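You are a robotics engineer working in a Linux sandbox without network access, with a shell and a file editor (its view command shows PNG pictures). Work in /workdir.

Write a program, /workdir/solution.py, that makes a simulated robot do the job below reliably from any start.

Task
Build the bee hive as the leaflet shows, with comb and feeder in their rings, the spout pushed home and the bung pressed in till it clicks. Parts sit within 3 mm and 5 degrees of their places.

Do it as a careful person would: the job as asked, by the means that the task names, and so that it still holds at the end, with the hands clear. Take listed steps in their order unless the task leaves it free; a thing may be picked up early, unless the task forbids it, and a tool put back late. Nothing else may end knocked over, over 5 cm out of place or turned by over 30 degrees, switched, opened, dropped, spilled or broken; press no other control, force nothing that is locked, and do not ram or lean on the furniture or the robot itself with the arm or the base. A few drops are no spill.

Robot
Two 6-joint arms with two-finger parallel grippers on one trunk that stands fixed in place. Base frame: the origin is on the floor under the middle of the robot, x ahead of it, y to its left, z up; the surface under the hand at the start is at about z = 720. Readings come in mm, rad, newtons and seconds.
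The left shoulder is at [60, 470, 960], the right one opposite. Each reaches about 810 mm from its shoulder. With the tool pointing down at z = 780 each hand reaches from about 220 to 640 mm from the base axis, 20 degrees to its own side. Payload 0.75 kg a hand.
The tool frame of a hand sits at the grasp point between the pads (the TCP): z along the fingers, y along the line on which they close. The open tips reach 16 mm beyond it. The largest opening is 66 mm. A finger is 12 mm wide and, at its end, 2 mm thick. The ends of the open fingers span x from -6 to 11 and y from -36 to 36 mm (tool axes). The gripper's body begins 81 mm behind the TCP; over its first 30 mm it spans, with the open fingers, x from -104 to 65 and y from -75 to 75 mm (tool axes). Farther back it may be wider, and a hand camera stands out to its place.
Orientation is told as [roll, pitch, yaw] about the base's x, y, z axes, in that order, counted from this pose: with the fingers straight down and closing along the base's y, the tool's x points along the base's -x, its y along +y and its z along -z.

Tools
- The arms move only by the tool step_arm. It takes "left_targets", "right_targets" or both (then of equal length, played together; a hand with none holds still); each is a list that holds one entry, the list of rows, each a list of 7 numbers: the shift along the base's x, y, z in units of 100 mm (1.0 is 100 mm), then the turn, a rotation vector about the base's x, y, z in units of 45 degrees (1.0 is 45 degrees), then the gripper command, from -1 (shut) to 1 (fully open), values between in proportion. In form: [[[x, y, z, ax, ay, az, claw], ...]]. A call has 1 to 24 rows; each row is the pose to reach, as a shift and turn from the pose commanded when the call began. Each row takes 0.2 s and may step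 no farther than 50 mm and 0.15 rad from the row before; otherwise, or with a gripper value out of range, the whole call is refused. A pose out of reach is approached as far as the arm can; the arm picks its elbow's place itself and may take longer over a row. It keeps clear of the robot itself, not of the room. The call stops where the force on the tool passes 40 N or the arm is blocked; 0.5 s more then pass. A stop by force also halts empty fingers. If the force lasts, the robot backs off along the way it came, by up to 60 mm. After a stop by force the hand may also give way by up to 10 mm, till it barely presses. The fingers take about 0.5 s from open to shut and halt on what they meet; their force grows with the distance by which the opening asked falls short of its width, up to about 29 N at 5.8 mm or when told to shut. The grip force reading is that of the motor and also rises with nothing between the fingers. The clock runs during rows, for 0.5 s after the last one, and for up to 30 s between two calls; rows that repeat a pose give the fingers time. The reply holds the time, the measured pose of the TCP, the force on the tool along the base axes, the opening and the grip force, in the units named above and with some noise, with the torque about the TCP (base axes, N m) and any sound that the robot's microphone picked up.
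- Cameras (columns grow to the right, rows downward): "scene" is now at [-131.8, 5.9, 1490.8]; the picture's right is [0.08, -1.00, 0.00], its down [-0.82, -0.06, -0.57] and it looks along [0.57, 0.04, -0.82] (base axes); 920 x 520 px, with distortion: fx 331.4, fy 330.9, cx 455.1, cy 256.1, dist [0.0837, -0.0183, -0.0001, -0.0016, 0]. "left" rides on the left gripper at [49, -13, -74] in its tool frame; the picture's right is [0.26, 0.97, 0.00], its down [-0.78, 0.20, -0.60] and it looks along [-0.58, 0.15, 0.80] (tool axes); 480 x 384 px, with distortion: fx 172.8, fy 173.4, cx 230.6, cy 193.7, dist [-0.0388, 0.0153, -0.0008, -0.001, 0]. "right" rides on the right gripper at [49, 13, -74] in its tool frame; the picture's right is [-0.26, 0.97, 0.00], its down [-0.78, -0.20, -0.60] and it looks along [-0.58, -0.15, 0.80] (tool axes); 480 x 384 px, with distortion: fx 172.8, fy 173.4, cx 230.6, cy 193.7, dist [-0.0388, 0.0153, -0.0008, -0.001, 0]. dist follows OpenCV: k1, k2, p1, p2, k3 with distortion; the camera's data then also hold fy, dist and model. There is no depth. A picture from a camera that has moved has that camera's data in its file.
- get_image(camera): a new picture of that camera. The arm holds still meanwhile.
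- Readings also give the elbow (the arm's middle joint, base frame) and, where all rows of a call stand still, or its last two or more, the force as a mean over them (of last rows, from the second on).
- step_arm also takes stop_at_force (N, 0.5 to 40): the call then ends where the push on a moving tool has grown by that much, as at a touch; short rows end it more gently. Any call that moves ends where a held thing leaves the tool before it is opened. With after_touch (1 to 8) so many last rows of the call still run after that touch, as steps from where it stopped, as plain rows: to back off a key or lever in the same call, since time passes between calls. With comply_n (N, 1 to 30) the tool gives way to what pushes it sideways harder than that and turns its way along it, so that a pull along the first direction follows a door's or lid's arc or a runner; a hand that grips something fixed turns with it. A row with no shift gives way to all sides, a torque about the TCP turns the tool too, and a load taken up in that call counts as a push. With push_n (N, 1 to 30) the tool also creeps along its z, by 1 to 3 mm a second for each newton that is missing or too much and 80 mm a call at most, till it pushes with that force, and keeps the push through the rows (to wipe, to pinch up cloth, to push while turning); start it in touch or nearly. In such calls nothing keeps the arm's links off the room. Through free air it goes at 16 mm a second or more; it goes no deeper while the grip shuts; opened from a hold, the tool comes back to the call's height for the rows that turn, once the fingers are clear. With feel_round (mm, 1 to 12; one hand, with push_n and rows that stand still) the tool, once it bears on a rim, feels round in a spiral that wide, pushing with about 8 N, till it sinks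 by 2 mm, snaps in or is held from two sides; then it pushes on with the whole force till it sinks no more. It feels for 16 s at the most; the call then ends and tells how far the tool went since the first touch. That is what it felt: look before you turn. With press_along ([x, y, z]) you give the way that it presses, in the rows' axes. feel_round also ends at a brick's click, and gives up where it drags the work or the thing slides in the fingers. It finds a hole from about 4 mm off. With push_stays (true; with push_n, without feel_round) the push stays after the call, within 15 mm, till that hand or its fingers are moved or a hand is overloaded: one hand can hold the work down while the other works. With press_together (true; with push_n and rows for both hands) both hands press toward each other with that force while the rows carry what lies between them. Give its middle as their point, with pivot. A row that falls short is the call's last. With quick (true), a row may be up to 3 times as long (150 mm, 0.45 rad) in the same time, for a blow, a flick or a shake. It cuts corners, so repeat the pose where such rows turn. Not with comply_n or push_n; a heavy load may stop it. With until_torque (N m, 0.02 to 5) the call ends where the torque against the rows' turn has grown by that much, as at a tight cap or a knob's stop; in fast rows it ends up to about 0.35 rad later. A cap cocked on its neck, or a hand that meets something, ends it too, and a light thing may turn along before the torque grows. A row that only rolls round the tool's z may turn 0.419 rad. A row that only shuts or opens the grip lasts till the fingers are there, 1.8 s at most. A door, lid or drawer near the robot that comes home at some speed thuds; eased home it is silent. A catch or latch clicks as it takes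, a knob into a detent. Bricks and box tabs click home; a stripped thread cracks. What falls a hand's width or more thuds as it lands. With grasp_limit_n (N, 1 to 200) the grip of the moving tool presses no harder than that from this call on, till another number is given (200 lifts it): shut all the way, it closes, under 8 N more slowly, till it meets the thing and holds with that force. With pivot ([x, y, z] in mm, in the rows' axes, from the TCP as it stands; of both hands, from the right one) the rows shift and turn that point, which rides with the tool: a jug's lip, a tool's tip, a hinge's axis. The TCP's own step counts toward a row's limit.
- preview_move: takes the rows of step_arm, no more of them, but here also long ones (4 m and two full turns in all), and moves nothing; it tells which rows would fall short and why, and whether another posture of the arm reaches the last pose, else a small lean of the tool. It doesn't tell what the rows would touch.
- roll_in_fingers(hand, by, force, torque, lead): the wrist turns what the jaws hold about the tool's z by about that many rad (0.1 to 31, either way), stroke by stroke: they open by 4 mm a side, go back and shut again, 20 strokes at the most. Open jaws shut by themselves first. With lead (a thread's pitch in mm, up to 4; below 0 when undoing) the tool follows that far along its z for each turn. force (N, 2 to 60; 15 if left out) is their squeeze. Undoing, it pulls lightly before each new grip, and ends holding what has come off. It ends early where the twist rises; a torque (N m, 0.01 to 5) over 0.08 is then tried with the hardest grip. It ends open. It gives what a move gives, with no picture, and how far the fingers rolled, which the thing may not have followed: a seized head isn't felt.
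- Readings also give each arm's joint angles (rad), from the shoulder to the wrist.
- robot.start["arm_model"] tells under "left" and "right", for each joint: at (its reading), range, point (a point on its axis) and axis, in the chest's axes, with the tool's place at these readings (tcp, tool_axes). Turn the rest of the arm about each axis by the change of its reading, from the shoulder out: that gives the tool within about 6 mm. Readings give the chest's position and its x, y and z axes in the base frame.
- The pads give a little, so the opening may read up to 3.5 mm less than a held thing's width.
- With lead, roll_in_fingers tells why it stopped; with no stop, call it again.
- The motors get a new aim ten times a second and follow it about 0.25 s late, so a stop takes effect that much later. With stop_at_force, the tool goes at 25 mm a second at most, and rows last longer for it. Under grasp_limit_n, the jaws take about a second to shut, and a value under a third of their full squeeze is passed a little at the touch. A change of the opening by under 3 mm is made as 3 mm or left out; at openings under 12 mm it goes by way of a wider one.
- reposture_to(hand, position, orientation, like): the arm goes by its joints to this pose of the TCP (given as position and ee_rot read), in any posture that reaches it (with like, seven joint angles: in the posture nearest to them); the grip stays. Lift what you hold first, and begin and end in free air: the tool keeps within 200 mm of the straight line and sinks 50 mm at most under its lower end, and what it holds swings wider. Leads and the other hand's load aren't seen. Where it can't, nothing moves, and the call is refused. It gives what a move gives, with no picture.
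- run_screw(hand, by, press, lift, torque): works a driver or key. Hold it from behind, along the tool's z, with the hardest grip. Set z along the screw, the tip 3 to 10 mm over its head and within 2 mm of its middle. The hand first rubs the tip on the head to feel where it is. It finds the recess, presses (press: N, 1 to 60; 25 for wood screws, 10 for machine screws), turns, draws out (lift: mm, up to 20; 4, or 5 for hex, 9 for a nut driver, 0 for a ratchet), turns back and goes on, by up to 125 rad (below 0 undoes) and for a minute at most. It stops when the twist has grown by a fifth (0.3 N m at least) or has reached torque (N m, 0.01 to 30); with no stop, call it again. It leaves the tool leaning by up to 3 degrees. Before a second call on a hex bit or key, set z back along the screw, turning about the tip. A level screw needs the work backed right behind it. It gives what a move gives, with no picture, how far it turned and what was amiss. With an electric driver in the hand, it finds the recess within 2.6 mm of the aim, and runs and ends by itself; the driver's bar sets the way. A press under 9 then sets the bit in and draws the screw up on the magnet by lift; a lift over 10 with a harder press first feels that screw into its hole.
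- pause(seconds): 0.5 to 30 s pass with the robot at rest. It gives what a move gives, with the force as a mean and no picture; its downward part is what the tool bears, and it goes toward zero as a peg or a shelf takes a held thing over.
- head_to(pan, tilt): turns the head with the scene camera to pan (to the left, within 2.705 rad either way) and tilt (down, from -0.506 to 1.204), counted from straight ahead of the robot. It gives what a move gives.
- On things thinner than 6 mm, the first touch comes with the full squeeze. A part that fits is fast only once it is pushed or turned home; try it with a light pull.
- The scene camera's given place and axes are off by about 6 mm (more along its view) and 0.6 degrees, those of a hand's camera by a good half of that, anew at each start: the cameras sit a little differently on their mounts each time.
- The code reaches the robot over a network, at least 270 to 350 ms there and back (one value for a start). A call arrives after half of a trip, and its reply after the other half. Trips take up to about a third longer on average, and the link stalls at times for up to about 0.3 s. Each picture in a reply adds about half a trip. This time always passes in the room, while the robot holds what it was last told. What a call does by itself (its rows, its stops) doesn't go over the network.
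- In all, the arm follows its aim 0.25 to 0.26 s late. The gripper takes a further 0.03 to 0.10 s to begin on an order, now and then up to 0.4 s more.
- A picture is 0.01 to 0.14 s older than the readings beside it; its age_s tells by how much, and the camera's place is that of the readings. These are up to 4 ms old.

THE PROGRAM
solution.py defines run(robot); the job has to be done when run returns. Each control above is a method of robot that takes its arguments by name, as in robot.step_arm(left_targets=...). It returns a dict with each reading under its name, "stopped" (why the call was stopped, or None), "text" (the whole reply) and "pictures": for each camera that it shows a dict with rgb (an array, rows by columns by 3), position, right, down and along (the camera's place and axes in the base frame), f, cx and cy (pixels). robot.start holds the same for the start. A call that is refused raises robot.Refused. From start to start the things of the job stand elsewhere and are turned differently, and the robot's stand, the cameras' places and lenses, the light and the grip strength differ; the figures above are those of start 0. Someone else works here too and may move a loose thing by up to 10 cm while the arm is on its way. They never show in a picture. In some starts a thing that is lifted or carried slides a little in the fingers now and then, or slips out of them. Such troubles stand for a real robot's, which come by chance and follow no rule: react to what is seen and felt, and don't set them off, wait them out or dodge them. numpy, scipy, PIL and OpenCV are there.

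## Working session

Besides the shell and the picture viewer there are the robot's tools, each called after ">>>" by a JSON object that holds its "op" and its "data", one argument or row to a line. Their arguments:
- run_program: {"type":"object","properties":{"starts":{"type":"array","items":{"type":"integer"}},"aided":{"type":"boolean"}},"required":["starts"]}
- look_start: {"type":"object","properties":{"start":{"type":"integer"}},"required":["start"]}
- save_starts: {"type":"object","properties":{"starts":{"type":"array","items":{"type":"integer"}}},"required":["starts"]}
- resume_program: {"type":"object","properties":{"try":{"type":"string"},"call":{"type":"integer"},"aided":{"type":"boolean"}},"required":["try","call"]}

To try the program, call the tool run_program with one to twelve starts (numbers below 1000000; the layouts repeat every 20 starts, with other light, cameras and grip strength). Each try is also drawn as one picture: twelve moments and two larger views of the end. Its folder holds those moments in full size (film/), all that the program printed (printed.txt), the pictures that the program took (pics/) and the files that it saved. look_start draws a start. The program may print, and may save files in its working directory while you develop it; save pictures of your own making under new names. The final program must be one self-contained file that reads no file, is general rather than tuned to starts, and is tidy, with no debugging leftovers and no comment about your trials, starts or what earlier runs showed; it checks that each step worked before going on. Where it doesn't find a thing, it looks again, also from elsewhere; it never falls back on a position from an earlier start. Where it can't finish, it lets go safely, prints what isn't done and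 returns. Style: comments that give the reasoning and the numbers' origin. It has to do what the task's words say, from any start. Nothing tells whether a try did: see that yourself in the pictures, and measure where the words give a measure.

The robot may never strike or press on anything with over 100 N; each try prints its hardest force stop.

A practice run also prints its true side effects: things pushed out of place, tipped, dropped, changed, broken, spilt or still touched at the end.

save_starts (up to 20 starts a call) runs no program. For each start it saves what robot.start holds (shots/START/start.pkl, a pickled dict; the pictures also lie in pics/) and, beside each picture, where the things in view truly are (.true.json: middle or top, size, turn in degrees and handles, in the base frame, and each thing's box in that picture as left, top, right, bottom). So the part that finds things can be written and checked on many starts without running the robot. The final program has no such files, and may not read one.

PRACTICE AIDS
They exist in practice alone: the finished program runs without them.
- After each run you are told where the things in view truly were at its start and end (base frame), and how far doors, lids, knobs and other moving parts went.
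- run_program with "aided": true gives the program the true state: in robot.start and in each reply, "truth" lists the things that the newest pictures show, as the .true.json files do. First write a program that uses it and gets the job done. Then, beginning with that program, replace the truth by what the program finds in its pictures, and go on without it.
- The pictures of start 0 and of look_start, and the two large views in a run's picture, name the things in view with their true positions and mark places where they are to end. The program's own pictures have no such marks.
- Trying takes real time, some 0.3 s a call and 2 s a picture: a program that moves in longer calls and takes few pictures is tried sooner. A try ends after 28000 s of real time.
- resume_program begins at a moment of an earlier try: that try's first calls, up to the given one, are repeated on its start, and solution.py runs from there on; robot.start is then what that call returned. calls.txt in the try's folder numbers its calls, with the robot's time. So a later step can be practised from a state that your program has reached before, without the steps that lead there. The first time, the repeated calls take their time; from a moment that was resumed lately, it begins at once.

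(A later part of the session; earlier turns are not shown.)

View /workdir/dev/v.png

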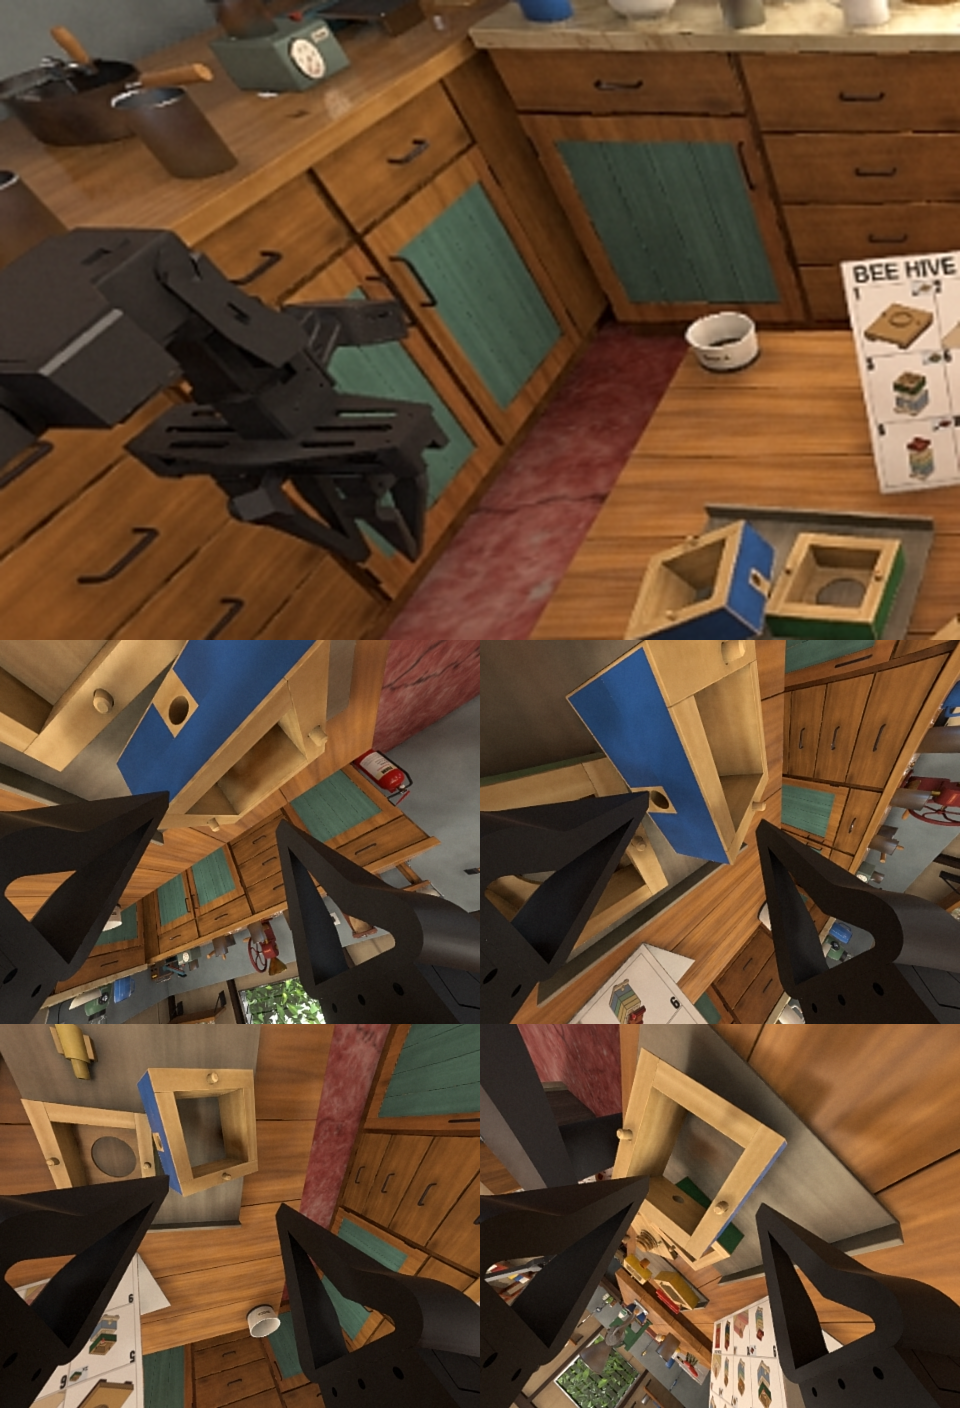

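```bash
cd /workdir; cat src/g_job.py | sed -n 1,560p
```

```text
# ---------------------------------------------------------------- the job

# On what and where each part belongs, in the leaflet's order. The frames are 60,
# 45, 40 and 40 high, and a honey frame's bottom is 5 thick. Every part goes in
# along its own -z.
SEATS = {
    'comb': ('floor', shift(0, 0, FLOOR_H)),
    'blue frame': ('floor', shift(0, 0, FLOOR_H)),
    'spout': ('blue frame', shift(0, SPOUT_SHANK - HALF, HOLE_Z) @ turn(X, 90) @ turn(Z, 90)),
    'green frame': ('blue frame', shift(0, 0, 60)),
    'first yellow frame': ('green frame', shift(0, 0, 45)),
    'second yellow frame': ('first yellow frame', shift(0, 0, 40)),
    'feeder': ('second yellow frame', shift(0, 0, 5)),
    'lid': ('second yellow frame', shift(0, 0, 40)),
    'bung': ('lid', shift(0, 0, LID_H - BUNG_SHANK)),
}
# How far before its seat a part first meets the ring, the pegs or the hole.
GUIDE = dict.fromkeys(SEATS, PEG_H) | {'comb': 5, 'feeder': 4, 'spout': SPOUT_SHANK, 'bung': BUNG_SHANK}
# From how far before its seat it is brought straight in, clear of the comb and the walls.
BEFORE = {name: GUIDE[name] + 19 for name in SEATS} | {'blue frame': 45, 'feeder': 55}
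LEANS = range(-50, 51, 10)
AROUND = range(0, 360, 20)
ATTEMPTS = 6
Plan = collections.namedtuple('Plan', 'cost side grasp opening goal')


def grasp(point, azimuth, lean):
    """The tool's pose with its pads at this point.

    It leans about the line on which the fingers close, so the pads stay upright.
    """
    return shift(*point) @ turn(Z, azimuth) @ turn(Y, lean) @ DOWN @ inv(PAD)


def tiptoe(point, azimuth, lean):
    """Like grasp(), with the fingertips' lowest spot at the point."""
    corner = FINGER[-1, 1] * np.clip(lean / 20, -1, 1)
    return shift(0, 0, FINGER[-1, 1] * abs(np.sin(lean * DEG)) - corner * np.sin(lean * DEG)) @ \
        grasp(point, azimuth, lean) @ shift(corner, 0, -8)


def grasps(name):
    """The ways to hold a part, in its own frame."""
    if name == 'lid':       # by a batten, the tips 2.5 mm over the plate
        return [grasp((0, y, LID_H + 10.5), azimuth, lean)
                for y in (-49.3, 49.3) for azimuth in (0, 180) for lean in LEANS]
    if name == 'floor':     # across its ring, only to drag it
        return [tiptoe((0, 0, FLOOR_H), azimuth, lean) for azimuth in AROUND for lean in LEANS[1:-1]]
    if not SHAPES[name].round:
        # By a wall; a peg fits between the pads. Leaning far, the hand moves off the next wall.
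        z = SHAPES[name].edges[:, 2].max() - PEG_H - 17
        return [turn(Z, wall) @ shift(0, -PEG_X, z) @ turn(Z, azimuth)
                @ grasp((-0.5 * (lean - np.clip(lean, -30, 30)), 0, 0), 0, lean)
                for wall in (0, 90, 180, 270) for azimuth in (0, 180) for lean in LEANS]
    # The pads' heights keep the tips off the rings and the lid, and leave the spout's shank free.
    z, upturned = {'comb': (17.5, 12), 'feeder': (19, 12), 'bung': (21.5, 15), 'spout': (37, 27)}[name]
    ways = [grasp((0, 0, z), azimuth, lean) for azimuth in AROUND for lean in LEANS]
    ways += [grasp((0, 0, upturned), azimuth, lean) @ shift(0, 0, -2.5)
             for azimuth in AROUND for lean in (-135, 135, 180)]
    if name == 'comb':      # by its top disc, should it stand deep in a frame
        ways += [tiptoe((0, 0, 24.5), azimuth, lean) for azimuth in range(0, 360, 15) for lean in (-20, 0, 20)]
    # Lying, it has its x up. Then it can also be held end to end, where room is short.
    ways += [shift(1, 0, z) @ turn(Y, 90) @ grasp(0 * Z, azimuth, lean)
             for azimuth in (0, 180) for lean in range(-50, 51, 5)]
    height, slant, offset = (10, 18, 11) if name == 'comb' else (1, 0, 7)
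    return ways + [shift(*SHAPES[name].centre) @ turn(Y, 90 + slant) @ grasp((0, aside, height), azimuth, lean)
                   for aside in (0, -offset, offset) for azimuth in (90, 270) for lean in LEANS]


def width_of(name, G):
    """What the pads span in a grasp."""
    if abs(G[2, 1]) > 0.7:
        return 2 * SHAPES[name].centre[2]
    if name == 'comb':
        return 36 if (G @ PAD)[2, 3] > 28 else 48
    return {'lid': 18, 'floor': 62, 'feeder': 33, 'bung': 27.6, 'spout': 22}.get(name, HALF - INNER)


def makeshift(name, G):
    """A cost for grasps other than the best: deep, from behind the part and by its sides."""
    off_axis = abs(G[2, 1]) > 0.7 and abs((G @ PAD)[1, 3]) > 1
    return (G[2, 2] > -0.1) + abs(G[2, 1]) + off_axis + 2.5 * (name == 'comb' and width_of(name, G) == 36)


def from_above(T):
    """Whether the tool leans by 65 degrees at most, with its pads side by side."""
    return T[2, 2] < -0.42 and abs(T[2, 1]) < 0.5


def alike(name, T):
    """The poses in which a part is as well placed as in T."""
    if name in ('blue frame', 'floor'):
        return [T]
    return [T @ turn(Z, angle) for angle in (AROUND if SHAPES[name].round else (0, 180))]


def nearest(name, T, goal):
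    """The goal turned about its axis as near to the pose T as serves equally well."""
    if SHAPES[name].round:
        return goal @ turn(Z, heading((inv(goal) @ T)[:3, 0]))
    return max(alike(name, goal), key=lambda G: G[:3, 0] @ T[:3, 0])


def miss(name, T, goal):
    """The offset along the goal's axes and the degrees by which a part misses it."""
    D = inv(nearest(name, T, goal)) @ T
    return (inv(goal) @ T)[:3, 3], norm(rotvec(D[:3, :3])) / DEG


class Job(Rig):

    def __init__(self, robot):
        super().__init__(robot)
        self.built = []
        self.inspected = set()      # loose parts seen from near by since they last moved
        self.source = {}            # where each part was last picked up
        self.fallen = set()         # parts that may have toppled, and were not made sure of since
        self.chocks = None          # the spout's pose in its chocks
        self.views = 0

    # -- finding the parts

    def loose(self):
        return [name for name in self.world.parts() if name not in BOARDS and not self.world.parent[name]]

    def lay_out(self, name, T, camera=None):
        """Starts a loose part anew at T. If a camera showed it there, it shares that camera's error."""
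        world = self.world
        world.put(name, camera, inv(world.pose(camera)) @ T, spread(5, 4))
        ray = np.r_[unit(inv(world.local[name])[:3, 3]), 0 * Z]
        world.attach(name, None, np.outer(ray, ray) * 50 ** 2 * bool(camera and not world.aloft(name)))
        world.slip(name, 6)
        world.stand(name)
        self.inspected.discard(name)

    def mistrust(self, name):
        """Allows that a part has been knocked about. If it is round, it may have toppled."""
        self.world.loosen(name, spread(5, 3))
        if SHAPES[name].round:
            self.fallen.add(name)

    def expect_spout(self):
        """Half hidden by its chocks, the spout hardly shows from afar. So a closer look starts at them."""
        world = self.world
        if 'spout' not in world.local and all(board in world.local for board in BOARDS):
            board = max(BOARDS, key=lambda board: world.pose(board)[1, 3])
            world.put('spout', board, CHOCKS @ IN_CHOCKS, spread(3, 3))
            world.attach('spout', None, spread(0, 0))

    def hive(self):
        """The floor and the flat parts built on it, from the top down."""
        return [name for name in ['floor'] + self.built if not SHAPES[name].round][::-1]

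    def trace_hive(self, picture):
        """Searches for the hive's top if none of its frames shows any more: a blow may have shoved it."""
        world, hive = self.world, self.hive()
        if max(world.score(picture, name, 2) for name in hive[:-1] or hive) > FOUND:
            return
        for name in filter(world.aloft, self.loose()):
            world.forget(name)
        T = world.pose(hive[0])
        found = world.scan(picture, hive[0], np.eye(4), T[2, 3], [(T[:3, 3], 130)], world.parts())
        if found and found[0][0] > 1.5 * FOUND:
            U = found[0][1]
            U = U @ turn(Z, 90 * round(heading((inv(U) @ T)[:3, 0]) / 90))      # from above it is square
            world.local['floor'] = U @ inv(T) @ world.local['floor']
            world.slip('floor', 6)

    def overview(self):
        """Parks the arms and brings the layout up to date from the scene camera."""
        world = self.world
        for side in SIDES:
            self.park(side)
        picture = self.picture('scene')
        if 'scene camera' not in world.local:
            world.put('scene camera', None, picture.told, spread(6, 0.6))
        if self.built:
            self.trace_hive(picture)
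        new = []
        for name in SHAPES:
            if world.parent.get(name) or (name == 'floor' and self.built) or name in self.fallen:
                continue
            if name == 'spout' and name not in self.source:
                self.expect_spout()
                continue
            score = 0
            if name in world.local:
                sight, T = world.sight(picture, name), world.relative('scene camera', name)[0]
                score = sight.match(T, 2)[0]
                if score > 2 * FOUND or sight.edges(T)[1] < 0.6 or name in BOARDS or world.aloft(name):
                    continue
            found = world.search(picture, name)
            if found and found[0][0] > max(FOUND, 1.5 * score):
                self.lay_out(name, found[0][1], 'scene camera')
                new.append(name)
        for name in sorted(new, key=lambda name: name not in BOARDS):
            world.stand(name)       # only now is it known on what
            world.track(picture, name)

    def look_for(self, picture, name, circles=()):
        """Searches a picture for a loose part and keeps the find that fits best; tells whether one did.

        Even untouched, a round part may have toppled and a flat one may lean over a
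        board's edge. Such a pose has to fit a little better than the usual one.
        """
        world, shape, before, handled = self.world, SHAPES[name], self.world.__dict__, name in self.source
        poses = [T for score, T in world.search(picture, name, circles, shape.round, handled)[:4] if score > FOUND]
        if handled and name in ('spout', 'bung') and SEATS[name][0] in self.built:
            seat = world.pose(SEATS[name][0]) @ SEATS[name][1]
            poses.append(seat @ shift(0, 0, GUIDE[name] / 2))
            if name == 'bung':      # it may also lean in its hole, with its head on the lid
                poses += [seat @ shift(0, 0, 22) @ turn(Z, angle) @ turn(X, 30) @ shift(0, 0, -14)
                          for angle in AROUND[::2]]
        finds = [(0.75 * FOUND, before, False)]
        for T, lean in itertools.product(poses, [0, 10] if handled or not shape.round else [0]):
            world.__dict__ = copy.deepcopy(before)
            self.lay_out(name, T, f'{picture.camera} camera')
            world.loosen(name, spread((0, 0, lean), (lean, lean, 0)))
            if world.track(picture, name, True):
                toppled = world.rest(name) is not shape.rests[0] or (not shape.round and T[2, 2] < 0.9)
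                unlikely = lean > 0 or (toppled and not handled)
                finds.append((world.score(picture, name) - 0.05 * unlikely, world.__dict__, toppled))
        _, world.__dict__, toppled = max(finds, key=first)
        if toppled:
            self.fallen.add(name)
        return world.__dict__ is not before

    def spot(self, picture, name, untwin=False):
        """Finds a loose part in a hand's picture, also if it has been moved."""
        world = self.world
        if name != 'floor' and world.aloft(name):
            self.see_hive(picture, (1, 5))
        return ((name not in self.fallen and world.track(picture, name, untwin))
                or self.look_for(picture, name, [(world.pose(name)[:3, 3], 130)]))

    def inspect(self, name, side):
        """Looks at a part from near by; tells whether it is there.

        The blue frame is seen from its front or back. A fallen part may rest in any
        way, which a chance pattern can mimic, so two views have to agree on it.
        """
        world, shape, best = self.world, SHAPES[name], 0
        for count in range(4):
            T = world.pose(name)
            centre, azimuths, elevations = apply(T, shape.centre), range(0, 360, 30), (60, 75, 45)
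            if name == 'blue frame':
                azimuths = [heading(T[:3, 0]) + a + b for a in (-90, 90) for b in (-35, 0, 35)]
                elevations = (50, 40)
            # Rolling the wrist from view to view sets its errors apart from the camera's.
            self.views += 1
            roll, twirl = (0, 1.3, -1.3)[self.views % 3], (0.5, -0.5)[self.views % 2]
            last = heading(world.pose(f'{side} camera')[:3, 3] - centre)

            def cost(q, azimuth):
                return (0.4 * abs(q[5] - roll) + 0.5 * abs(q[3] - twirl)
                        + 2 * (name in self.fallen and abs(wrap(azimuth - last)) < 50))

            q = self.viewpoint(side, centre, np.array([130, 165, 210]) + shape.radius, azimuths, elevations,
                               cost, room=25 + 3 * np.sqrt(world.doubt(None, side)[:3, :3].trace() / 3))
            if q is None:
                return False
            self.travel(side, q, FULL_OPENING)
            picture = self.picture(side)
            if not self.spot(picture, name, untwin=True):
                return False
            D = inv(T) @ world.pose(name)
            change = norm(apply(D, shape.centre) - shape.centre)
            agreed, best = change < 40, max(best, world.score(picture, name))
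            if name in self.fallen:
                agreed = count and change < 8 and D[2, 2] > 0.94 and best > 1.25 * FOUND
            if agreed and (name != 'blue frame' or abs(D[0, 0]) > 0.8):
                self.inspected.add(name)
                self.fallen.discard(name)
                return True
        return False

    def nearer_side(self, name):
        middle = np.mean(self.world.area(), 0)[1]
        return 'left' if self.world.pose(name)[1, 3] > middle else 'right'

    def inspect_anyhow(self, name):
        side = self.nearer_side(name)
        for side in (side, other_side(side)):
            self.park(other_side(side))
            if self.inspect(name, side):
                return True
        return False

    def wide_views(self):
        """Pictures of the whole table: from the head, then from each hand at two places."""
        for side in SIDES:
            self.park(side)
        yield self.picture('scene')
        low, high = self.world.area()
        for side, share in zip(np.repeat(SIDES, 2), (0.85, 0.6, 0.15, 0.4)):
            self.park(other_side(side))
            target = np.r_[low + (0.5, share) * (high - low), TABLE_Z]
            q = self.viewpoint(side, target, (330, 400), AROUND, (75, 60), lambda *_: 0)
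            if q is not None:
                self.travel(side, q, FULL_OPENING)
                yield self.picture(side)

    def make_sure_of(self, name):
        """Sees a part from near by. If it isn't where it seemed, searches the table for it."""
        world = self.world
        if name in self.inspected or (name in world.local and self.inspect_anyhow(name)):
            return
        world.forget(name)
        self.mistrust(name)
        for picture in self.wide_views():
            if self.look_for(picture, name) and self.inspect_anyhow(name):
                return
            world.forget(name)
        raise Setback(f'the {name} is nowhere to be seen')

    def survey(self):
        """Finds all parts. Seeing each from near by also calibrates the arms."""
        for name in BOARDS:
            if name not in self.world.local and not any(self.look_for(view, name) for view in self.wide_views()):
                raise Setback(f'the {name} is not to be seen')
        for side in SIDES:
            for name in self.loose():
                if name == 'floor' or (self.nearer_side(name) == side and name not in self.inspected):
                    self.inspect(name, side)
            self.park(side)
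        for name in ('floor', *SEATS):
            self.make_sure_of(name)
        self.chocks = self.world.pose('spout')
        self.inspected.discard('blue frame')    # its entrance is best told with calibrated arms

    def see_hive(self, picture, slides=(0,)):
        """Fits the hive's top parts that show well; tells whether any did."""
        world = self.world
        shown = [name for name in self.hive()[:3] if len(world.sight(picture, name).edges(
            world.relative(f'{picture.camera} camera', name)[0])[0]) > 20]
        return world.follow(picture, shown, 'floor', slides)

    def find_hive(self, side):
        """Measures the hive anew with a hand that has a clear view. A touch may have shoved it."""
        if not self.see_hive(self.picture(side), (1, 5, 15, 30)):
            raise Setback('the hive is not where it was')

    def see(self, side, name):
        """Fits the hive and a part on it or on its way there; tells whether the part showed."""
        picture = self.picture(side)
        self.see_hive(picture)
        return self.world.follow(picture, [name], name, (0, 4, 8))

    # -- taking hold

    def plan(self, name, ways, goals=(), before=0 * Z, ignore=(), here=None, sides=SIDES, width=None):
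        """The hand and grasp that serve best where the part is, at one of the goals and before it, or None.

        The fingers open 20 mm beyond the width, or 12 at the goal and in a tight
        spot. A width of 0 keeps them shut.
        """
        here, options = self.world.pose(name) if here is None else here, []
        for side, (index, G) in itertools.product(sides, enumerate(ways)):
            if not from_above(here @ G):
                continue
            take = [inverse(side, here @ G @ shift(0, 0, -back)) for back in (0, 25, 55)]
            cost = self.strain(side, take) + 1.5 * (1 + (here @ G)[2, 2]) + makeshift(name, G)
            for goal in goals or [here]:
                if cost < np.inf and from_above(goal @ G):
                    give = [inverse(side, T @ G) for T in (goal, shift(*before) @ goal)]
                    total = cost + self.strain(side, give) + self.distaste(side, [take[0], give[0]])
                    options += [(total + 2.5 * (slack < 20), side, index, slack, take, give, goal)
                                for slack in ((20, 12) if width is None else (20,))]
        obstacles = {side: self.obstacles(side, [name, *ignore, *sides]) for side in sides}
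        itself, good, room_here = Solids([(here, SHAPES[name].solids)]), [], {}
        least = 2.5 if len(self.shunned) < 2 else 0.5       # after two setbacks a graze is worth the risk
        for cost, side, index, slack, take, give, goal in sorted(options, key=first):
            if cost == np.inf or (good and cost > min(good, key=first).cost):
                break
            span = width_of(name, ways[index]) if width is None else width
            opening = min(span + slack, FULL_OPENING) if span else 0
            if (side, index, slack) not in room_here:
                room_here[side, index, slack] = min(self.clearance(side, take, obstacles[side], opening),
                                                    self.clearance(side, take[:1], itself, opening) + 4)
            room = room_here[side, index, slack]
            if room > least:
                room = min(room, self.clearance(side, give, obstacles[side], min(span + 12, opening)))
            if room > least:
                good.append(Plan(cost + 0.1 * max(0, 9 - room), side, ways[index], opening, goal))
        return min(good, key=first, default=None)

    def access(self, name, ways, **options):
        """The hand and grasp for working on a part where it is."""
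        plan = self.plan(name, ways, **options)
        if not plan:
            raise Setback(f'no way to get at the {name}')
        return plan.side, plan.grasp

    def reach(self, side, name, G, opening, near=24, tolerance=1.5):
        """Brings the hand to so near before the grasp G, looking at the part last thing."""
        world = self.world
        self.park(other_side(side))
        self.travel(side, inverse(side, world.pose(name) @ G @ shift(0, 0, -55)), opening)
        planned, seen = world.pose(name) @ G, True
        if world.parent[name]:
            self.find_hive(side)
        else:
            world.slip(name, 1)
            seen = self.spot(self.picture(side), name)
        T = world.pose(name) @ G
        if not seen or distance_apart(T, planned) > 25:
            raise Setback(f'the {name} is not where it was')
        self.slide(side, T @ shift(0, 0, -near))
        self.settle(side, T @ shift(0, 0, -near), world.pose(side)[:3, 3], (tolerance, tolerance, 2.5))
        return T

    def shut(self, side, name, width, force=200):
        self.source[name] = self.world.pose(name)
        self.grip(side, 0, force)
        # The pads give by up to 3.5 mm. The wider parts taper, and the comb may be held by any disc.
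        least, most = width - (3.5 if width < 30 else 5), 51 if name == 'comb' else width + 3
        if not least < self.world.opening[side] < most:
            self.mistrust(name)
            raise Setback(f'the fingers missed the {name}')

    def pick(self, name, plan):
        world, side, G = self.world, plan.side, plan.grasp
        T = self.reach(side, name, G, plan.opening)
        self.slide(side, T, 8)
        self.settle(side, T, world.pose(side)[:3, 3], (1.2, 1.2, 1.5))
        self.shut(side, name, width_of(name, G))
        if abs(G[2, 1]) > 0.7:      # held end to end, a part that lay at a slant turns flat to the pads
            G = G @ PAD @ pose(aligning(Y, G[2, :3] * np.sign(G[2, 1]))) @ inv(PAD)
        world.pinch(name, side, G)
        self.lift(side, 25)
        self.check_hold(side, name)

    def check_hold(self, side, name):
        """Sees that a part has risen with the hand. Slid down the pads, it would hit what it is carried over."""
        world, picture = self.world, self.picture(side)
        T, held = world.pose(name), world.local[name]
        for depth in range(0, 40, 10):
            world.local[name] = inv(world.pose(side)) @ shift(0, 0, -depth) @ T
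            if world.follow(picture, [name], name, (1, 4)):
                break
        else:
            world.local[name] = held
        if (T - world.pose(name))[2, 3] > 0.6 * ROOM:
            self.sink(side)
            self.let_go(side, name, None)
            raise Setback(f'the {name} has slid in the fingers')

    def let_go(self, side, name, parent, rise=35):
        self.unclasp(side)
        self.world.attach(name, parent, spread(2, 2))
        self.lift(side, rise)

    def tool_for(self, name, goal):
        """The tool's pose that puts the held part at the goal."""
        T = self.world.pose(name)
        if T[:3, 0] @ goal[:3, 0] > 0.97:       # a round part needn't be turned the last bit
            goal = nearest(name, T, goal)
        return goal @ inv(self.world.local[name])

    def set_down(self, side, name, goal):
        world = self.world
        self.travel(side, inverse(side, shift(0, 0, 25) @ self.tool_for(name, goal)))
        world.follow(self.picture(side), [name], name, (2, 4, 8))
        T = self.tool_for(name, goal)
        self.slide(side, shift(0, 0, 8) @ T)
        self.slide(side, shift(0, 0, -1.5) @ T, 4, free=False)
        self.let_go(side, name, None)
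        world.loosen(name, spread(2, 2))
        world.stand(name)
        self.inspected.discard(name)

    def free_places(self, name, keep_off=(), rest=None):
        """Places on level ground away from the other parts and these points.

        First come those near the site, with room round them and not by the table's
        edge. Each is a list of the poses in which the part can rest there.
        """
        world, shape, site = self.world, SHAPES[name], self.site()[:3, 3]
        rest, groups = shape.rests[0] if rest is None else rest, world.groups((name, *BOARDS, *SIDES))
        keep_off = [*keep_off, *np.linspace(world.pose('floor')[:3, 3], site, 4)]
        groups += [(world.pose(board), SHAPES[board].solids[1:]) for board in BOARDS]
        groups += [(shift(*point), [post(0, 0, 115, 0, 40)]) for point in keep_off]
        groups.append((self.chocks, [post(0, 0, 35, 0, 110)]))      # room to grasp the spout from behind
        others, size = Solids(groups), norm(apply(rest, shape.skin)[:, :2]).max()
        low, high = world.area()
        spots = []
        for point in grid(*map(np.arange, low + (45 + size, 130), high - (110, 130), (15, 15)), [0]):
            room = others.distance(point[None] + (TABLE_Z + 24) * Z, 200)[0] - size
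            heights = {world.ground(name, shift(*point + 12 * np.array([x, y, 0])) @ rest)
                       for x in (-1, 1) for y in (-1, 1) if room > 8}
            if len(heights) == 1 and None not in heights and not world.framed(point):
                point[2] = heights.pop()
                spots.append((norm(point - site) - 4 * (min(room, 55) + min(point[0] - low[0], 130)), shift(*point)))
        chosen = []
        for _, F in sorted(spots, key=first):
            if len(chosen) < 14 and all(norm(F[:3, 3] - other[:3, 3]) > 60 for other in chosen):
                chosen.append(F)
                yield [F @ turn(Z, angle) @ rest for angle in (AROUND[::2] if lying(rest) or not shape.round else [0])]

    def relocate(self, name, places, suits=lambda T: True):
        """Moves a part to the handiest of the first few places in reach; tells whether there was one."""
        ways = grasps(name)
        places = ([goal for T in poses if suits(T) for goal in alike(name, T)] for poses in places)
        plans = filter(None, (self.plan(name, ways, goals, 25 * Z) for goals in places if goals))
        plan = self.plan(name, ways) and min(itertools.islice(plans, 5), key=first, default=None)
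        if plan:
            self.pick(name, plan)
            self.set_down(plan.side, name, plan.goal)
        return bool(plan)

    def set_aside(self, name, keep_off):
        """Moves a part away from these points, upright or else as it rests; tells whether it did."""
        self.make_sure_of(name)
        return any(self.relocate(name, self.free_places(name, keep_off, rest))
                   for rest in (SHAPES[name].rests[0], self.world.rest(name)))

    def make_room(self, name, ways, width=None):
        """Sets one or two neighbours of a part aside, if they leave no way to grasp it."""
        world, here = self.world, self.world.pose(name)[:3, 3]
        near = sorted(set(self.loose()) - {name, 'floor', 'spout'},
                      key=lambda other: norm(world.pose(other)[:3, 3] - here))
        for others in (near[:1], near[1:2], near[:2]):
            if self.plan(name, ways, width=width):
                return
            for other in others if self.plan(name, ways, ignore=others, width=width) else ():
                if not self.set_aside(other, [here]):
                    break

    def make_handy(self, name, goals, before):
        """Plans a part's way to one of the goals.

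        While no grasp serves both ends, the part is turned where it stands, or set
        down where one does. Failing that it is laid where it can be stood up, or
        anyhow if it is upturned, or first brought out into the open as it is.
        """
        world, shape, ways = self.world, SHAPES[name], grasps(name)

        def handy(T):
            return self.plan(name, ways, goals, before, here=T)

        def can_stand_up(T):
            return self.plan(name, ways, alike(name, T @ inv(shape.rests[1]) @ shape.rests[0]), 25 * Z, here=T)

        for _ in range(4):
            self.make_room(name, ways)
            plan = self.plan(name, ways, goals, before)
            if plan:
                return plan
            stopovers = [(self.free_places(name), handy)]
            if shape.round:
                stopovers.append((self.free_places(name, rest=shape.rests[1]), can_stand_up))
                rests = [shape.rests[1]] * bool(world.pose(name)[2, 2] < -0.7) + [world.rest(name)]
                stopovers += [(self.free_places(name, rest=rest),) for rest in rests]
            elif not world.aloft(name):
                stopovers.insert(0, ([[world.pose(name) @ turn(Z, angle) for angle in (90, 180, 270)]], handy))
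            if not any(self.relocate(name, *stopover) for stopover in stopovers):
                break
            self.make_sure_of(name)
        raise Setback(f'no way to bring the {name} to its place')
```

```bash
cd /workdir; cat src/g_job.py | sed -n 560,1100p
```

```text
    # -- the floor

    def site(self):
        """Where the floor is to lie: between the boards, near the table's front edge.

        There both arms reach the top of the hive. The entrance faces the left
        shoulder, so that this arm pushes the spout straight away from itself.
        """
        centre = np.mean([self.world.pose(board)[:3, 3] for board in BOARDS], 0) - 80 * X
        return shift(*centre[:2], TABLE_Z) @ turn(Z, heading(SHOULDER['left'] - centre) + 90)

    def clear_site(self):
        """Sets the small parts aside that lie in the floor's way or next to the site."""
        site = self.site()
        way = np.linspace(apply(self.world.pose('floor'), SHAPES['floor'].centre), site[:3, 3], 8)
        keep_off = np.vstack([way, apply(site, -45 * Y)])
        for name in ('feeder', 'bung', 'comb'):
            if name in self.fallen:
                self.make_sure_of(name)
            if norm(keep_off - self.world.pose(name)[:3, 3]).min() < 112 + SHAPES[name].radius:
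                self.make_room(name, grasps(name))
                if not self.set_aside(name, keep_off):
                    raise Setback(f'no better place for the {name}')

    def plan_drag(self, goal):
        """The hand, grasp and course that bring the floor nearest to the goal."""
        world, shape = self.world, SHAPES['floor']
        here, middle = world.pose('floor'), shift(*shape.centre)
        A, B = here @ middle, goal @ middle
        way, angle = B[:3, 3] - A[:3, 3], wrap(heading(B[:3, 0]) - heading(A[:3, 0]))
        solids = Solids(world.groups(('floor', *SIDES)))
        skin = np.vstack([box_edges(solid, 12)[:, :3] for solid in shape.solids[-2:]])
        turns = [angle * share for share in (1, 0.75, 0.5, 0.3, 0.15, 0)]
        turns += [-np.sign(angle) * step for step in (90, 60, 30)] if abs(angle) > 120 else []
        courses = []
        for share, degrees in itertools.product((1, 0.5, 0), turns):
            left = (1 - share) * norm(way) + min(abs(wrap(angle - degrees)), 170) * 0.9
            course = [shift(*share * way * min(1, 1.5 * s)) @ A @ turn(Z, degrees * s) @ inv(middle)
                      for s in np.linspace(0, 1, 13)]
            rooms = [solids.distance(apply(T, skin)).min() for T in course]
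            if (share or degrees) and min(rooms) > min(5, rooms[0] - 0.5):
                courses.append((left, course))
        starts = [(side, G) for side, G in itertools.product(SIDES, grasps('floor'))
                  if self.strain(side, [inverse(side, here @ G @ shift(0, 0, -55))]) < np.inf]
        for _, course in sorted(courses, key=first):
            options = []
            for side, G in starts:
                path = [inverse(side, T @ G) for T in course[::2]]
                cost = self.strain(side, path)
                if cost < 2 and np.abs(np.diff(path, axis=0)).max() < 0.9:
                    options.append((cost + 4 * (1 + G[2, 2]), side, G, path))
            for _, side, G, path in sorted(options, key=first)[:40]:
                if self.clearance(side, path, self.obstacles(side, ['floor', *SIDES]), FULL_OPENING) > 10:
                    return side, G, course
        raise Setback('no way to move the floor')

    def lay_floor(self):
        """Drags the floor to the site by its ring, in as many grasps as the turn takes."""
        world, goal = self.world, self.site()
        for _ in range(6):
            self.make_sure_of('floor')
            offset, degrees = miss('floor', world.pose('floor'), goal)
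            if norm(offset) < 15 and degrees < 8:
                return
            side, G, course = self.plan_drag(goal)
            # The ring is only 4 mm narrower than the open fingers, and 5 mm high.
            T = self.reach(side, 'floor', G, FULL_OPENING, near=10, tolerance=0.8)
            self.slide(side, shift(0, 0, -1.5) @ T, 4, free=False)
            self.shut(side, 'floor', width_of('floor', G))
            world.attach('floor', side, spread(1, 1))
            poses = [T @ G for T in course]
            self.drive(side, [q for A, B in zip(poses, poses[1:]) for q in straight(side, A, B, 25)], False, 1)
            self.grip(side, FULL_OPENING)
            world.attach('floor', None, spread(3, (2, 2, 8)))
            world.stand('floor')
            self.inspected.discard('floor')
            self.lift(side, 40)
            self.inspect('floor', side)
        raise Setback('the floor does not get to its place')

    # -- building

    def watch(self, side, name, goal, tools):
        """Puts this hand's camera where it sees the part go in, clear of the other's poses."""
        world, worker = self.world, other_side(side)
        more = [group for T in tools for group in arm_solids(worker, inverse(worker, T), world.opening[worker] + CLEAR)]
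        more += [(goal @ shift(0, 0, z), SHAPES[name].solids) for z in (0, 45)]
        screen = Solids(more[:3] + world.groups((name, *SIDES)))
        skin, mount = apply(goal @ shift(0, 0, 5), SHAPES[name].skin[::3]), world.local[f'{side} camera']

        def cost(q, _):
            return 6 * screen.hide(skin, (forward(side, q) @ mount)[:3, 3]).mean() ** 2

        q = self.viewpoint(side, apply(goal, SHAPES[name].centre),
                           np.array([130, 160, 200, 240]) + SHAPES[name].radius, AROUND,
                           (50, 60, 40) if name == 'feeder' else (30, 40, 20), cost, more)
        if q is None:
            raise NoWay(f'no view of the place for the {name}')
        self.travel(side, q, FULL_OPENING)
        self.find_hive(side)

    def seat(self, name):
        """Where the part belongs, turned as near to how it is as serves equally well."""
        base, T = SEATS[name]
        return nearest(name, self.world.pose(name), self.world.pose(base) @ T)

    def to_go(self, name):
        return (inv(self.seat(name)) @ self.world.pose(name))[:3, 3]

    def sticks(self, name):
        """Whether a push fit is in its hole, so that a pull would take the hive along."""
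        if name not in ('spout', 'bung') or SEATS[name][0] not in self.built:
            return False
        offset, degrees = miss(name, self.world.pose(name), self.seat(name))
        return -4 < offset[2] < {'spout': SPOUT_SHANK + 0.5, 'bung': BUNG_SHANK - 3}[name] \
            and norm(offset[:2]) < 6 and degrees < 15

    def seated(self, name):
        """Whether the estimate has a part in its seat.

        Pegs and rings allow no in-between: a part that is down is in its place, and one
        that misses stands some 5 mm too high. So the limits across can be generous.
        """
        offset, degrees = miss(name, self.world.pose(name), self.seat(name))
        across, angle = (4.5, 7) if SHAPES[name].round else (7, 4.5)
        return abs(offset[2]) < 2.7 and norm(offset[:2]) < across and degrees < angle

    def tool_at(self, name, depth, rise=0):
        """The tool's pose that holds the part so far before its seat."""
        return shift(0, 0, rise) @ self.seat(name) @ shift(0, 0, depth) @ inv(self.world.local[name])

    def fetch(self, name):
        """Brings a part before its seat, with the other hand watching. Gives the carrying hand."""
        world, base, before = self.world, SEATS[name][0], BEFORE[name]
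        goal = self.seat(name) @ shift(0, 0, 4 * (name == 'bung'))      # the fingers don't follow it home
        plan = self.make_handy(name, alike(name, goal), before * goal[:3, 2])
        side, G, goal = plan.side, plan.grasp, plan.goal
        seat, watcher = inv(world.pose(base)) @ goal, other_side(side)
        self.pick(name, plan)
        tools = [goal @ shift(0, 0, z) @ G for z in (0, GUIDE[name], before)]

        def way(*ignore):
            return self.route(side, inverse(side, world.pose(base) @ seat @ shift(0, 0, before) @ G), ignore)

        try:    # the hive is best seen before the part hides it
            self.watch(watcher, name, goal, tools)
            if len(way()) > len(way(watcher)) + 2:
                raise NoWay(f'the {name} would have to go high over the other hand')
            self.drive(side, way(), hold=1)
        except NoWay:
            self.park(watcher)
            self.drive(side, way(), hold=1)
            self.watch(watcher, name, goal, tools)
        world.slip(name, 1.5)
        if not self.see(side, name) | self.see(watcher, name):
            raise Setback(f'the {name} is not to be seen in the hand')
        return side

    def touch(self, side, name, lead):
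        """Lowers a part 4 mm into its guide. If it stands on top, that presses but lightly.

        Gives by how much it has landed aside. The arm errs alike each time, so
        the next try aims off by the lead.
        """
        self.slide(side, shift(*lead) @ self.tool_at(name, GUIDE[name] + 5), 4)
        self.see(other_side(side), name)
        self.slide(side, shift(*lead) @ self.tool_at(name, GUIDE[name] - 4), 2, free=False)
        return (self.world.pose(name) - self.seat(name))[:3, 3] * (1, 1, 0)

    def rub(self, side, name, reach):
        """Strokes a part round its seat while the arm's spring bears on it, so that it drops in."""
        T, seat = self.world.pose(name), self.seat(name)
        middle = np.r_[(seat - T)[:2, 3], 50 * rotvec(seat[:3, :3] @ T[:3, :3].T)[2]]
        point = self.world.local[name][:3, 3]
        self.command(side, [stroked(side, self.aim[side], point, middle + stroke) for stroke in spiral(reach)])
        self.world.slip('floor', reach / 2)

    def look_again(self, side, name):
        """Measures a held part anew, as it may have slid; tells whether the watching hand saw it."""
        self.world.slip(name, 1.5)
        self.world.slip('floor', 1.5)
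        return self.see(other_side(side), name)

    def draw_back(self, side, name):
        self.lift(side, GUIDE[name] + 15 - self.to_go(name)[2])
        self.see(side, name)
        self.see(other_side(side), name)

    def lower(self, side, name):
        """Puts a part that fits loosely into its ring or onto its pegs."""
        on_top, lead = GUIDE[name] - 2.3, 0 * Z
        for _ in range(5):
            lead = lead - 0.7 * self.touch(side, name, lead)
            for reach in (3.5, 6):
                if self.to_go(name)[2] > on_top:
                    self.rub(side, name, reach)
            if self.to_go(name)[2] < on_top:
                self.slide(side, self.tool_at(name, -1.5), 3, free=False)
                if self.to_go(name)[2] > 1.5:
                    self.slide(side, self.tool_at(name, -3), free=False)
                    self.rub(side, name, 2.5)
            self.look_again(side, name)
            if self.seated(name):
                return
            self.draw_back(side, name)
        raise Setback(f'the {name} does not go into its place')

    def centre(self, side, name):
        """Holds a part just clear of the bottom and brings it to the middle of its ring.

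        Each camera measures best across its view, so both look. Together they err by some 0.5 mm.
        """
        self.see(side, name)
        for _ in range(3):
            self.settle(side, self.tool_at(name, 1.5), self.world.pose(name)[:3, 3], (0.35, 0.35, 1.2))
            self.world.slip(name, 0.5)
            self.world.slip('floor', 0.5)
            for hand in SIDES:
                self.see(hand, name)
            if norm(self.to_go(name)[:2]) < 0.6:
                return

    def push_backed(self, side):
        """Pushes the held spout on while the other hand's shut fingertips back the hive from behind."""
        world, helper = self.world, other_side(side)
        view, inward = world.joints(helper), -self.seat('spout')[:3, 2]
        # At the spout's height, or the frame would tip. The fingers taper, so they have to lean well back.
        choices = [grasp((0, HALF + 4, HOLE_Z), azimuth, lean) @ shift(0, 0, -8)
                   for azimuth in range(0, 360, 15) for lean in LEANS if abs(lean) > 25]
        plan = self.plan('blue frame', choices, sides=[helper], width=0)
        if not plan:
            raise NoWay('no hand to back the hive with')
        T = world.pose('blue frame') @ plan.grasp
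        self.travel(helper, inverse(helper, shift(*15 * inward) @ T @ shift(0, 0, -15)), 0)
        self.slide(helper, shift(*6 * inward) @ T, 8)
        self.slide(helper, T, 3, free=False)
        poses = {hand: world.pose(hand) for hand in SIDES}
        # By turns, so that the two pushes never differ by more than friction takes up.
        for hand, force in ((side, 5), (helper, 8), (side, 13), (side, 5), (helper, 0), (side, 0)):
            self.press(hand, poses[hand], force, inward if hand == side else -inward)
        self.slide(helper, shift(*20 * inward) @ world.pose(helper) @ shift(0, 0, -40))
        self.travel(helper, view, FULL_OPENING)

    def start_spout(self, side):
        """Sets the spout's nose into the entrance, where it sticks.

        It has to come within 0.7 mm, finer than the arm can aim. So it is drawn
        down the wall in a zigzag of 0.6 mm pitch, while the arm's spring bears on it.
        The light hive gives way to a push, so a miss feels like a hit. But if the
        nose is in, the hive follows when the hand draws back.
        """
        world, watcher, heights = self.world, other_side(side), np.linspace(3.6, -1.8, 10).repeat(2)

        def move(way):
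            self.slide(side, shift(*way * self.seat('spout')[:3, 2]) @ world.pose(side), 2, free=False)

        def measure():
            world.loosen('floor', spread((2, 6, 0), (0, 0, 2)))
            self.find_hive(watcher)

        for _ in range(5):
            self.slide(side, self.tool_at('spout', SPOUT_SHANK + 4, heights[0]), 4)
            self.see(side, 'spout')
            self.slide(side, self.tool_at('spout', SPOUT_SHANK - 4, heights[0]), 2, free=False)
            across = 2.5 * self.seat('spout')[:3, 1] * (1, 1, 0)
            self.wiggle(side, [self.tool_at('spout', SPOUT_SHANK - 6.5 + 0.7 * height, height) for height in heights],
                        world.pose('spout')[:3, 3], itertools.cycle([across, across, -across, -across]))
            measure()
            with contextlib.suppress(NoWay):
                self.push_backed(side)
            move(7)
            measure()
            if self.sticks('spout'):
                move(-3)
                return measure()
        raise Setback('the spout does not find the entrance')

    def start_bung(self, side):
        """Sets the bung into its hole, with no more force than the pads are sure to pass on.

        Pressed or rubbed on the rim it would tip in the fingers, so a miss is lifted and aimed anew.
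        """
        self.clicked, lead = False, 0 * Z
        for _ in range(8):
            aside = self.touch(side, 'bung', lead)
            T, lead = self.world.pose(side), lead - 0.7 * aside
            for force in (5, 11, 0) if norm(aside) < 2.2 else ():
                if force < 10 or self.to_go('bung')[2] < BUNG_SHANK - 3:
                    self.press(side, T, force)
            self.look_again(side, 'bung')
            if self.clicked or self.sticks('bung'):
                return
            self.draw_back(side, 'bung')
            if miss('bung', self.world.pose('bung'), self.seat('bung'))[1] > 15:
                break
        raise Setback('the bung does not find its hole')

    def push_bung(self):
        """Presses on the bung's head with the shut fingertips, ever harder till it clicks.

        A push fit takes up to 25 N, and the joints' friction some more.
        """
        world = self.world
        top = SEATS['bung'][1][2, 3] + BUNG_H + max(self.to_go('bung')[2], 0)
        choices = [tiptoe((0, 0, top), azimuth, lean) for azimuth in AROUND for lean in LEANS[1:-1]]
        side, G = self.access('lid', choices, ignore=['bung'], width=0)
        T = self.reach(side, 'lid', G, 0, near=8)
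        self.slide(side, shift(0, 0, -2) @ T, 4, free=False)
        for force in range(12, 34, 3):
            # The click comes 2 mm before the end. At a reading of 40 N the robot would stop.
            clicked = self.clicked
            self.press(side, T, force, reach=2.5 * (force > 12))
            if clicked or self.reply[f'{side}_wrist_force'][2] > 34:
                break
        self.press(side, T, 0)
        self.lift(side, 45)
        self.grip(side, FULL_OPENING)
        if not self.clicked:
            raise Setback('the bung has not clicked')
        world.put('bung', 'lid', SEATS['bung'][1], spread((0.5, 0.5, 1.5), 1))
        self.look_over('bung', [side])

    def look_over(self, name, sides):
        """Measures a part where it was let go. The first hand is right over it, and may shade it."""
        self.world.slip('floor', 1)
        if not any([self.see(side, name) for side in sides]):
            self.park(sides[0])
            self.watch(other_side(sides[0]), name, self.seat(name), [])
            if not self.see(other_side(sides[0]), name):
                raise Setback(f'the {name} is not to be seen in its place')

    def release(self, side, name):
        self.let_go(side, name, SEATS[name][0], BEFORE[name] + 5)
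        self.look_over(name, (side, other_side(side)))

    def draw_spout(self):
        """Slides the spout back, since the chocks beside it leave no room for a deep grasp."""
        world = self.world
        if norm((world.pose('spout') - self.chocks)[:3, 3]) > 10:
            return
        # The chocks reach up to its axis. The tips rest on them, and pinch lightly.
        ways = [inv(IN_CHOCKS) @ tiptoe((-8, 0, 12), azimuth, lean) for azimuth in (0, 180) for lean in LEANS]
        self.make_room('spout', ways, 10)
        side, G = self.access('spout', ways, width=10)
        T = self.reach(side, 'spout', G, 29, near=14, tolerance=0.9)
        self.slide(side, shift(0, 0, -2) @ T, 4, free=False)
        self.shut(side, 'spout', 22, force=10)
        world.attach('spout', side, spread(0.5, 1))
        axis = world.pose('spout')[:3, 2]
        aim = goal = shift(*17 * axis) @ T
        for _ in range(3):      # the tips' friction on the chocks holds the hand back
            self.slide(side, aim, 4, free=False)
            short = (goal - world.pose(side))[:3, 3] @ axis
            if short < 2.5:
                break
            aim = shift(*short * axis) @ aim
        self.let_go(side, 'spout', None)
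        world.loosen('spout', spread(3, 2))
        world.stand('spout')

    def push_spout(self):
        """Pushes the spout home with one finger while the other backs the wall from inside.

        So the light hive bears no net force and stays where it is.
        """
        world = self.world
        home = HALF - INNER + SPOUT_LENGTH - SPOUT_SHANK
        width = home + max(self.to_go('spout')[2], 0)
        choices = [grasp((0, 6 - INNER - FULL_OPENING / 2, HOLE_Z), azimuth, lean)
                   for azimuth in (0, 180) for lean in LEANS]
        side, G = self.access('blue frame', choices, ignore=['spout'], width=width)
        T = self.reach(side, 'blue frame', G, FULL_OPENING, near=28)
        # The inner finger goes down along the wall, for the outer one to clear the spout.
        inward = world.pose('floor')[:3, 1]
        self.slide(side, shift(*-7 * inward) @ T @ shift(0, 0, -28), 3, free=False)
        self.slide(side, shift(*-7 * inward) @ T, 6, free=False)
        for span in (width, home):      # the hand keeps midway between the wall and the spout's end
            self.slide(side, shift(*((FULL_OPENING - span) / 2 - 6) * inward) @ T, 2, free=False)
            self.grip(side, 0)
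        left = world.opening[side] - home
        if left < -5:
            raise Setback('the spout is not in the entrance')
        world.put('spout', 'blue frame', SEATS['spout'][1] @ shift(0, 0, max(left, 0)), spread((0.5, 0.5, 1.5), 1))
        self.grip(side, min(home + left + 12, FULL_OPENING))
        self.lift(side, 70)
        world.loosen('floor', spread((3, 3, 0), (0, 0, 2)))
        self.look_over('spout', [side])

    def confirm(self, name):
        """Takes in that a part sits in its seat, if what was seen allows it."""
        world, (base, seat) = self.world, SEATS[name]
        if not self.seated(name):
            raise Setback(f'the {name} is not seated')
        world.attach(name, base, spread(0, 0))
        seat = nearest(name, world.local[name], seat)

        def measure():
            T, J = world.relative(base, name)
            return twist(inv(T) @ seat), J

        play = 1.2 if name in ('comb', 'feeder') else 0.5
        world.update(measure, spread((play, play, 0.2), (0.2, 0.2, 90 if SHAPES[name].round else 0.5)))
        self.built.append(name)

    def place(self, name):
        self.make_sure_of(name)
        if name == 'spout':
            if not self.sticks(name):
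                self.draw_spout()
                side = self.fetch(name)
                self.start_spout(side)
                self.release(side, name)
            self.push_spout()
        elif name == 'bung':
            if not self.sticks(name):
                side = self.fetch(name)
                self.start_bung(side)
                self.release(side, name)
            self.push_bung()
        elif not self.seated(name):
            side = self.fetch(name)
            self.lower(side, name)
            if name == 'feeder':        # its ring's 1.5 mm of play would add to the 2 mm of the pegs below
                self.centre(side, name)
            self.release(side, name)
            if name == 'blue frame':    # only its entrance tells whether it faces the right way
                self.park(other_side(side))
                self.inspect(name, side)
        self.confirm(name)

    # -- the whole

    def drop(self, name):
        """Takes in that a part has left the fingers: it lies on the hive or on the table below."""
        world = self.world
        world.attach(name, None, spread(3, 3))
        self.mistrust(name)
        if SEATS[name][0] in ('floor', *self.built) and norm(self.to_go(name)[:2]) < 15:
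            world.local[name] = self.seat(name) @ shift(0, 0, GUIDE[name] / 2)
        else:
            F = world.footprint(name)
            self.lay_out(name, shift(*F[:2, 3], TABLE_Z + BOARD_H / 2) @ turn(Z, heading(F[:3, 0])) @ world.rest(name))

    def put_back(self, side, name):
        """Sets a held part down where it came from, but rather on the table than on the hive.

        If no place is in reach, it is set on whatever lies below.
        """
        world, source = self.world, self.source[name]
        if 'frame' in name and 4 < world.opening[side] < 12:       # it hangs by a peg
            pad = apply(inv(world.local[name]), PAD[:3, 3])
            peg = np.sign(pad[0]) * PEG_X, 0, 2 * SHAPES[name].half[2] - PEG_H / 2
            world.put(name, side, world.local[name] @ shift(*pad - peg), spread(3, 8, shift(*peg)))
        with contextlib.suppress(NoWay):
            self.lift(side, 40)
            self.park(other_side(side))
        goals = [goal for poses in self.free_places(name) for T in poses for goal in alike(name, T)]
        for goal in [source] + goals if source[2, 3] < TABLE_Z + FLOOR_H else goals + [source]:
            with contextlib.suppress(NoWay):
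                return self.set_down(side, name, goal)
        self.sink(side)
        self.drop(name)
        self.unclasp(side)
        self.lift(side, 40)

    def free_hands(self):
        """After a setback: puts back what is still held, opens the fingers and draws off."""
        world = self.world
        for side in SIDES:
            name = self.held(side)
            if self.asked[side] > 0:
                continue
            self.take(self.robot.pause(seconds=0.5))
            if name in SEATS and world.opening[side] < 4:
                self.drop(name)
            elif name in SEATS and not self.sticks(name):
                self.put_back(side, name)
                continue
            elif name:
                world.attach(name, None, spread(4, 4))
            self.unclasp(side)
            self.lift(side, 40)
        for name in set(world.parts()) - {*self.built, *BOARDS}:
            if world.parent[name]:
                world.attach(name, None, spread(4, 4))

    def steps(self):
        """The steps in their order, each with what it is to bring about."""
        return [('finding the parts', self.survey), ('making room', self.clear_site),
                ('the floor', self.lay_floor)] + [
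            (f'the {name}', functools.partial(self.place, name)) for name in SEATS]

    def begin(self):
        self.take(self.robot.head_to(pan=0.0, tilt=0.8))
        for side in SIDES:
            self.world.track(self.picture(side), side)

    def attempt(self, step):
        """Does a step, after a setback from a fresh look; tells whether it got done."""
        self.shunned, self.barred = [], []
        for _ in range(ATTEMPTS):
            try:
                self.free_hands()
                self.overview()
                step()
                return True
            except Exception as setback:    # whatever it was, the hands have to be freed
                print(f'Setback: {setback}')
                self.inspected.clear()
                self.shunned.append({side: self.world.joints(side) for side in SIDES})
                for side in SIDES:      # a false fit may have misled the estimate
                    self.world.loosen(f'{side} offset', np.diag(0.1 * OFFSET) ** 2)
        return False

    def withdraw(self):
        """Leaves with empty hands, as far as the way is clear."""
        for action in [self.free_hands] * 2 + [functools.partial(self.park, side) for side in SIDES]:
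            try:
                action()
            except Exception as setback:
                print(f'Setback: {setback}')


def run(robot):
    job = Job(robot)
    job.begin()
    steps = job.steps()
    while steps and job.attempt(steps[0][1]):
        steps.pop(0)
    job.withdraw()
    print('Not done: ' + ', '.join(map(first, steps)) if steps else 'The hive is built.')
```

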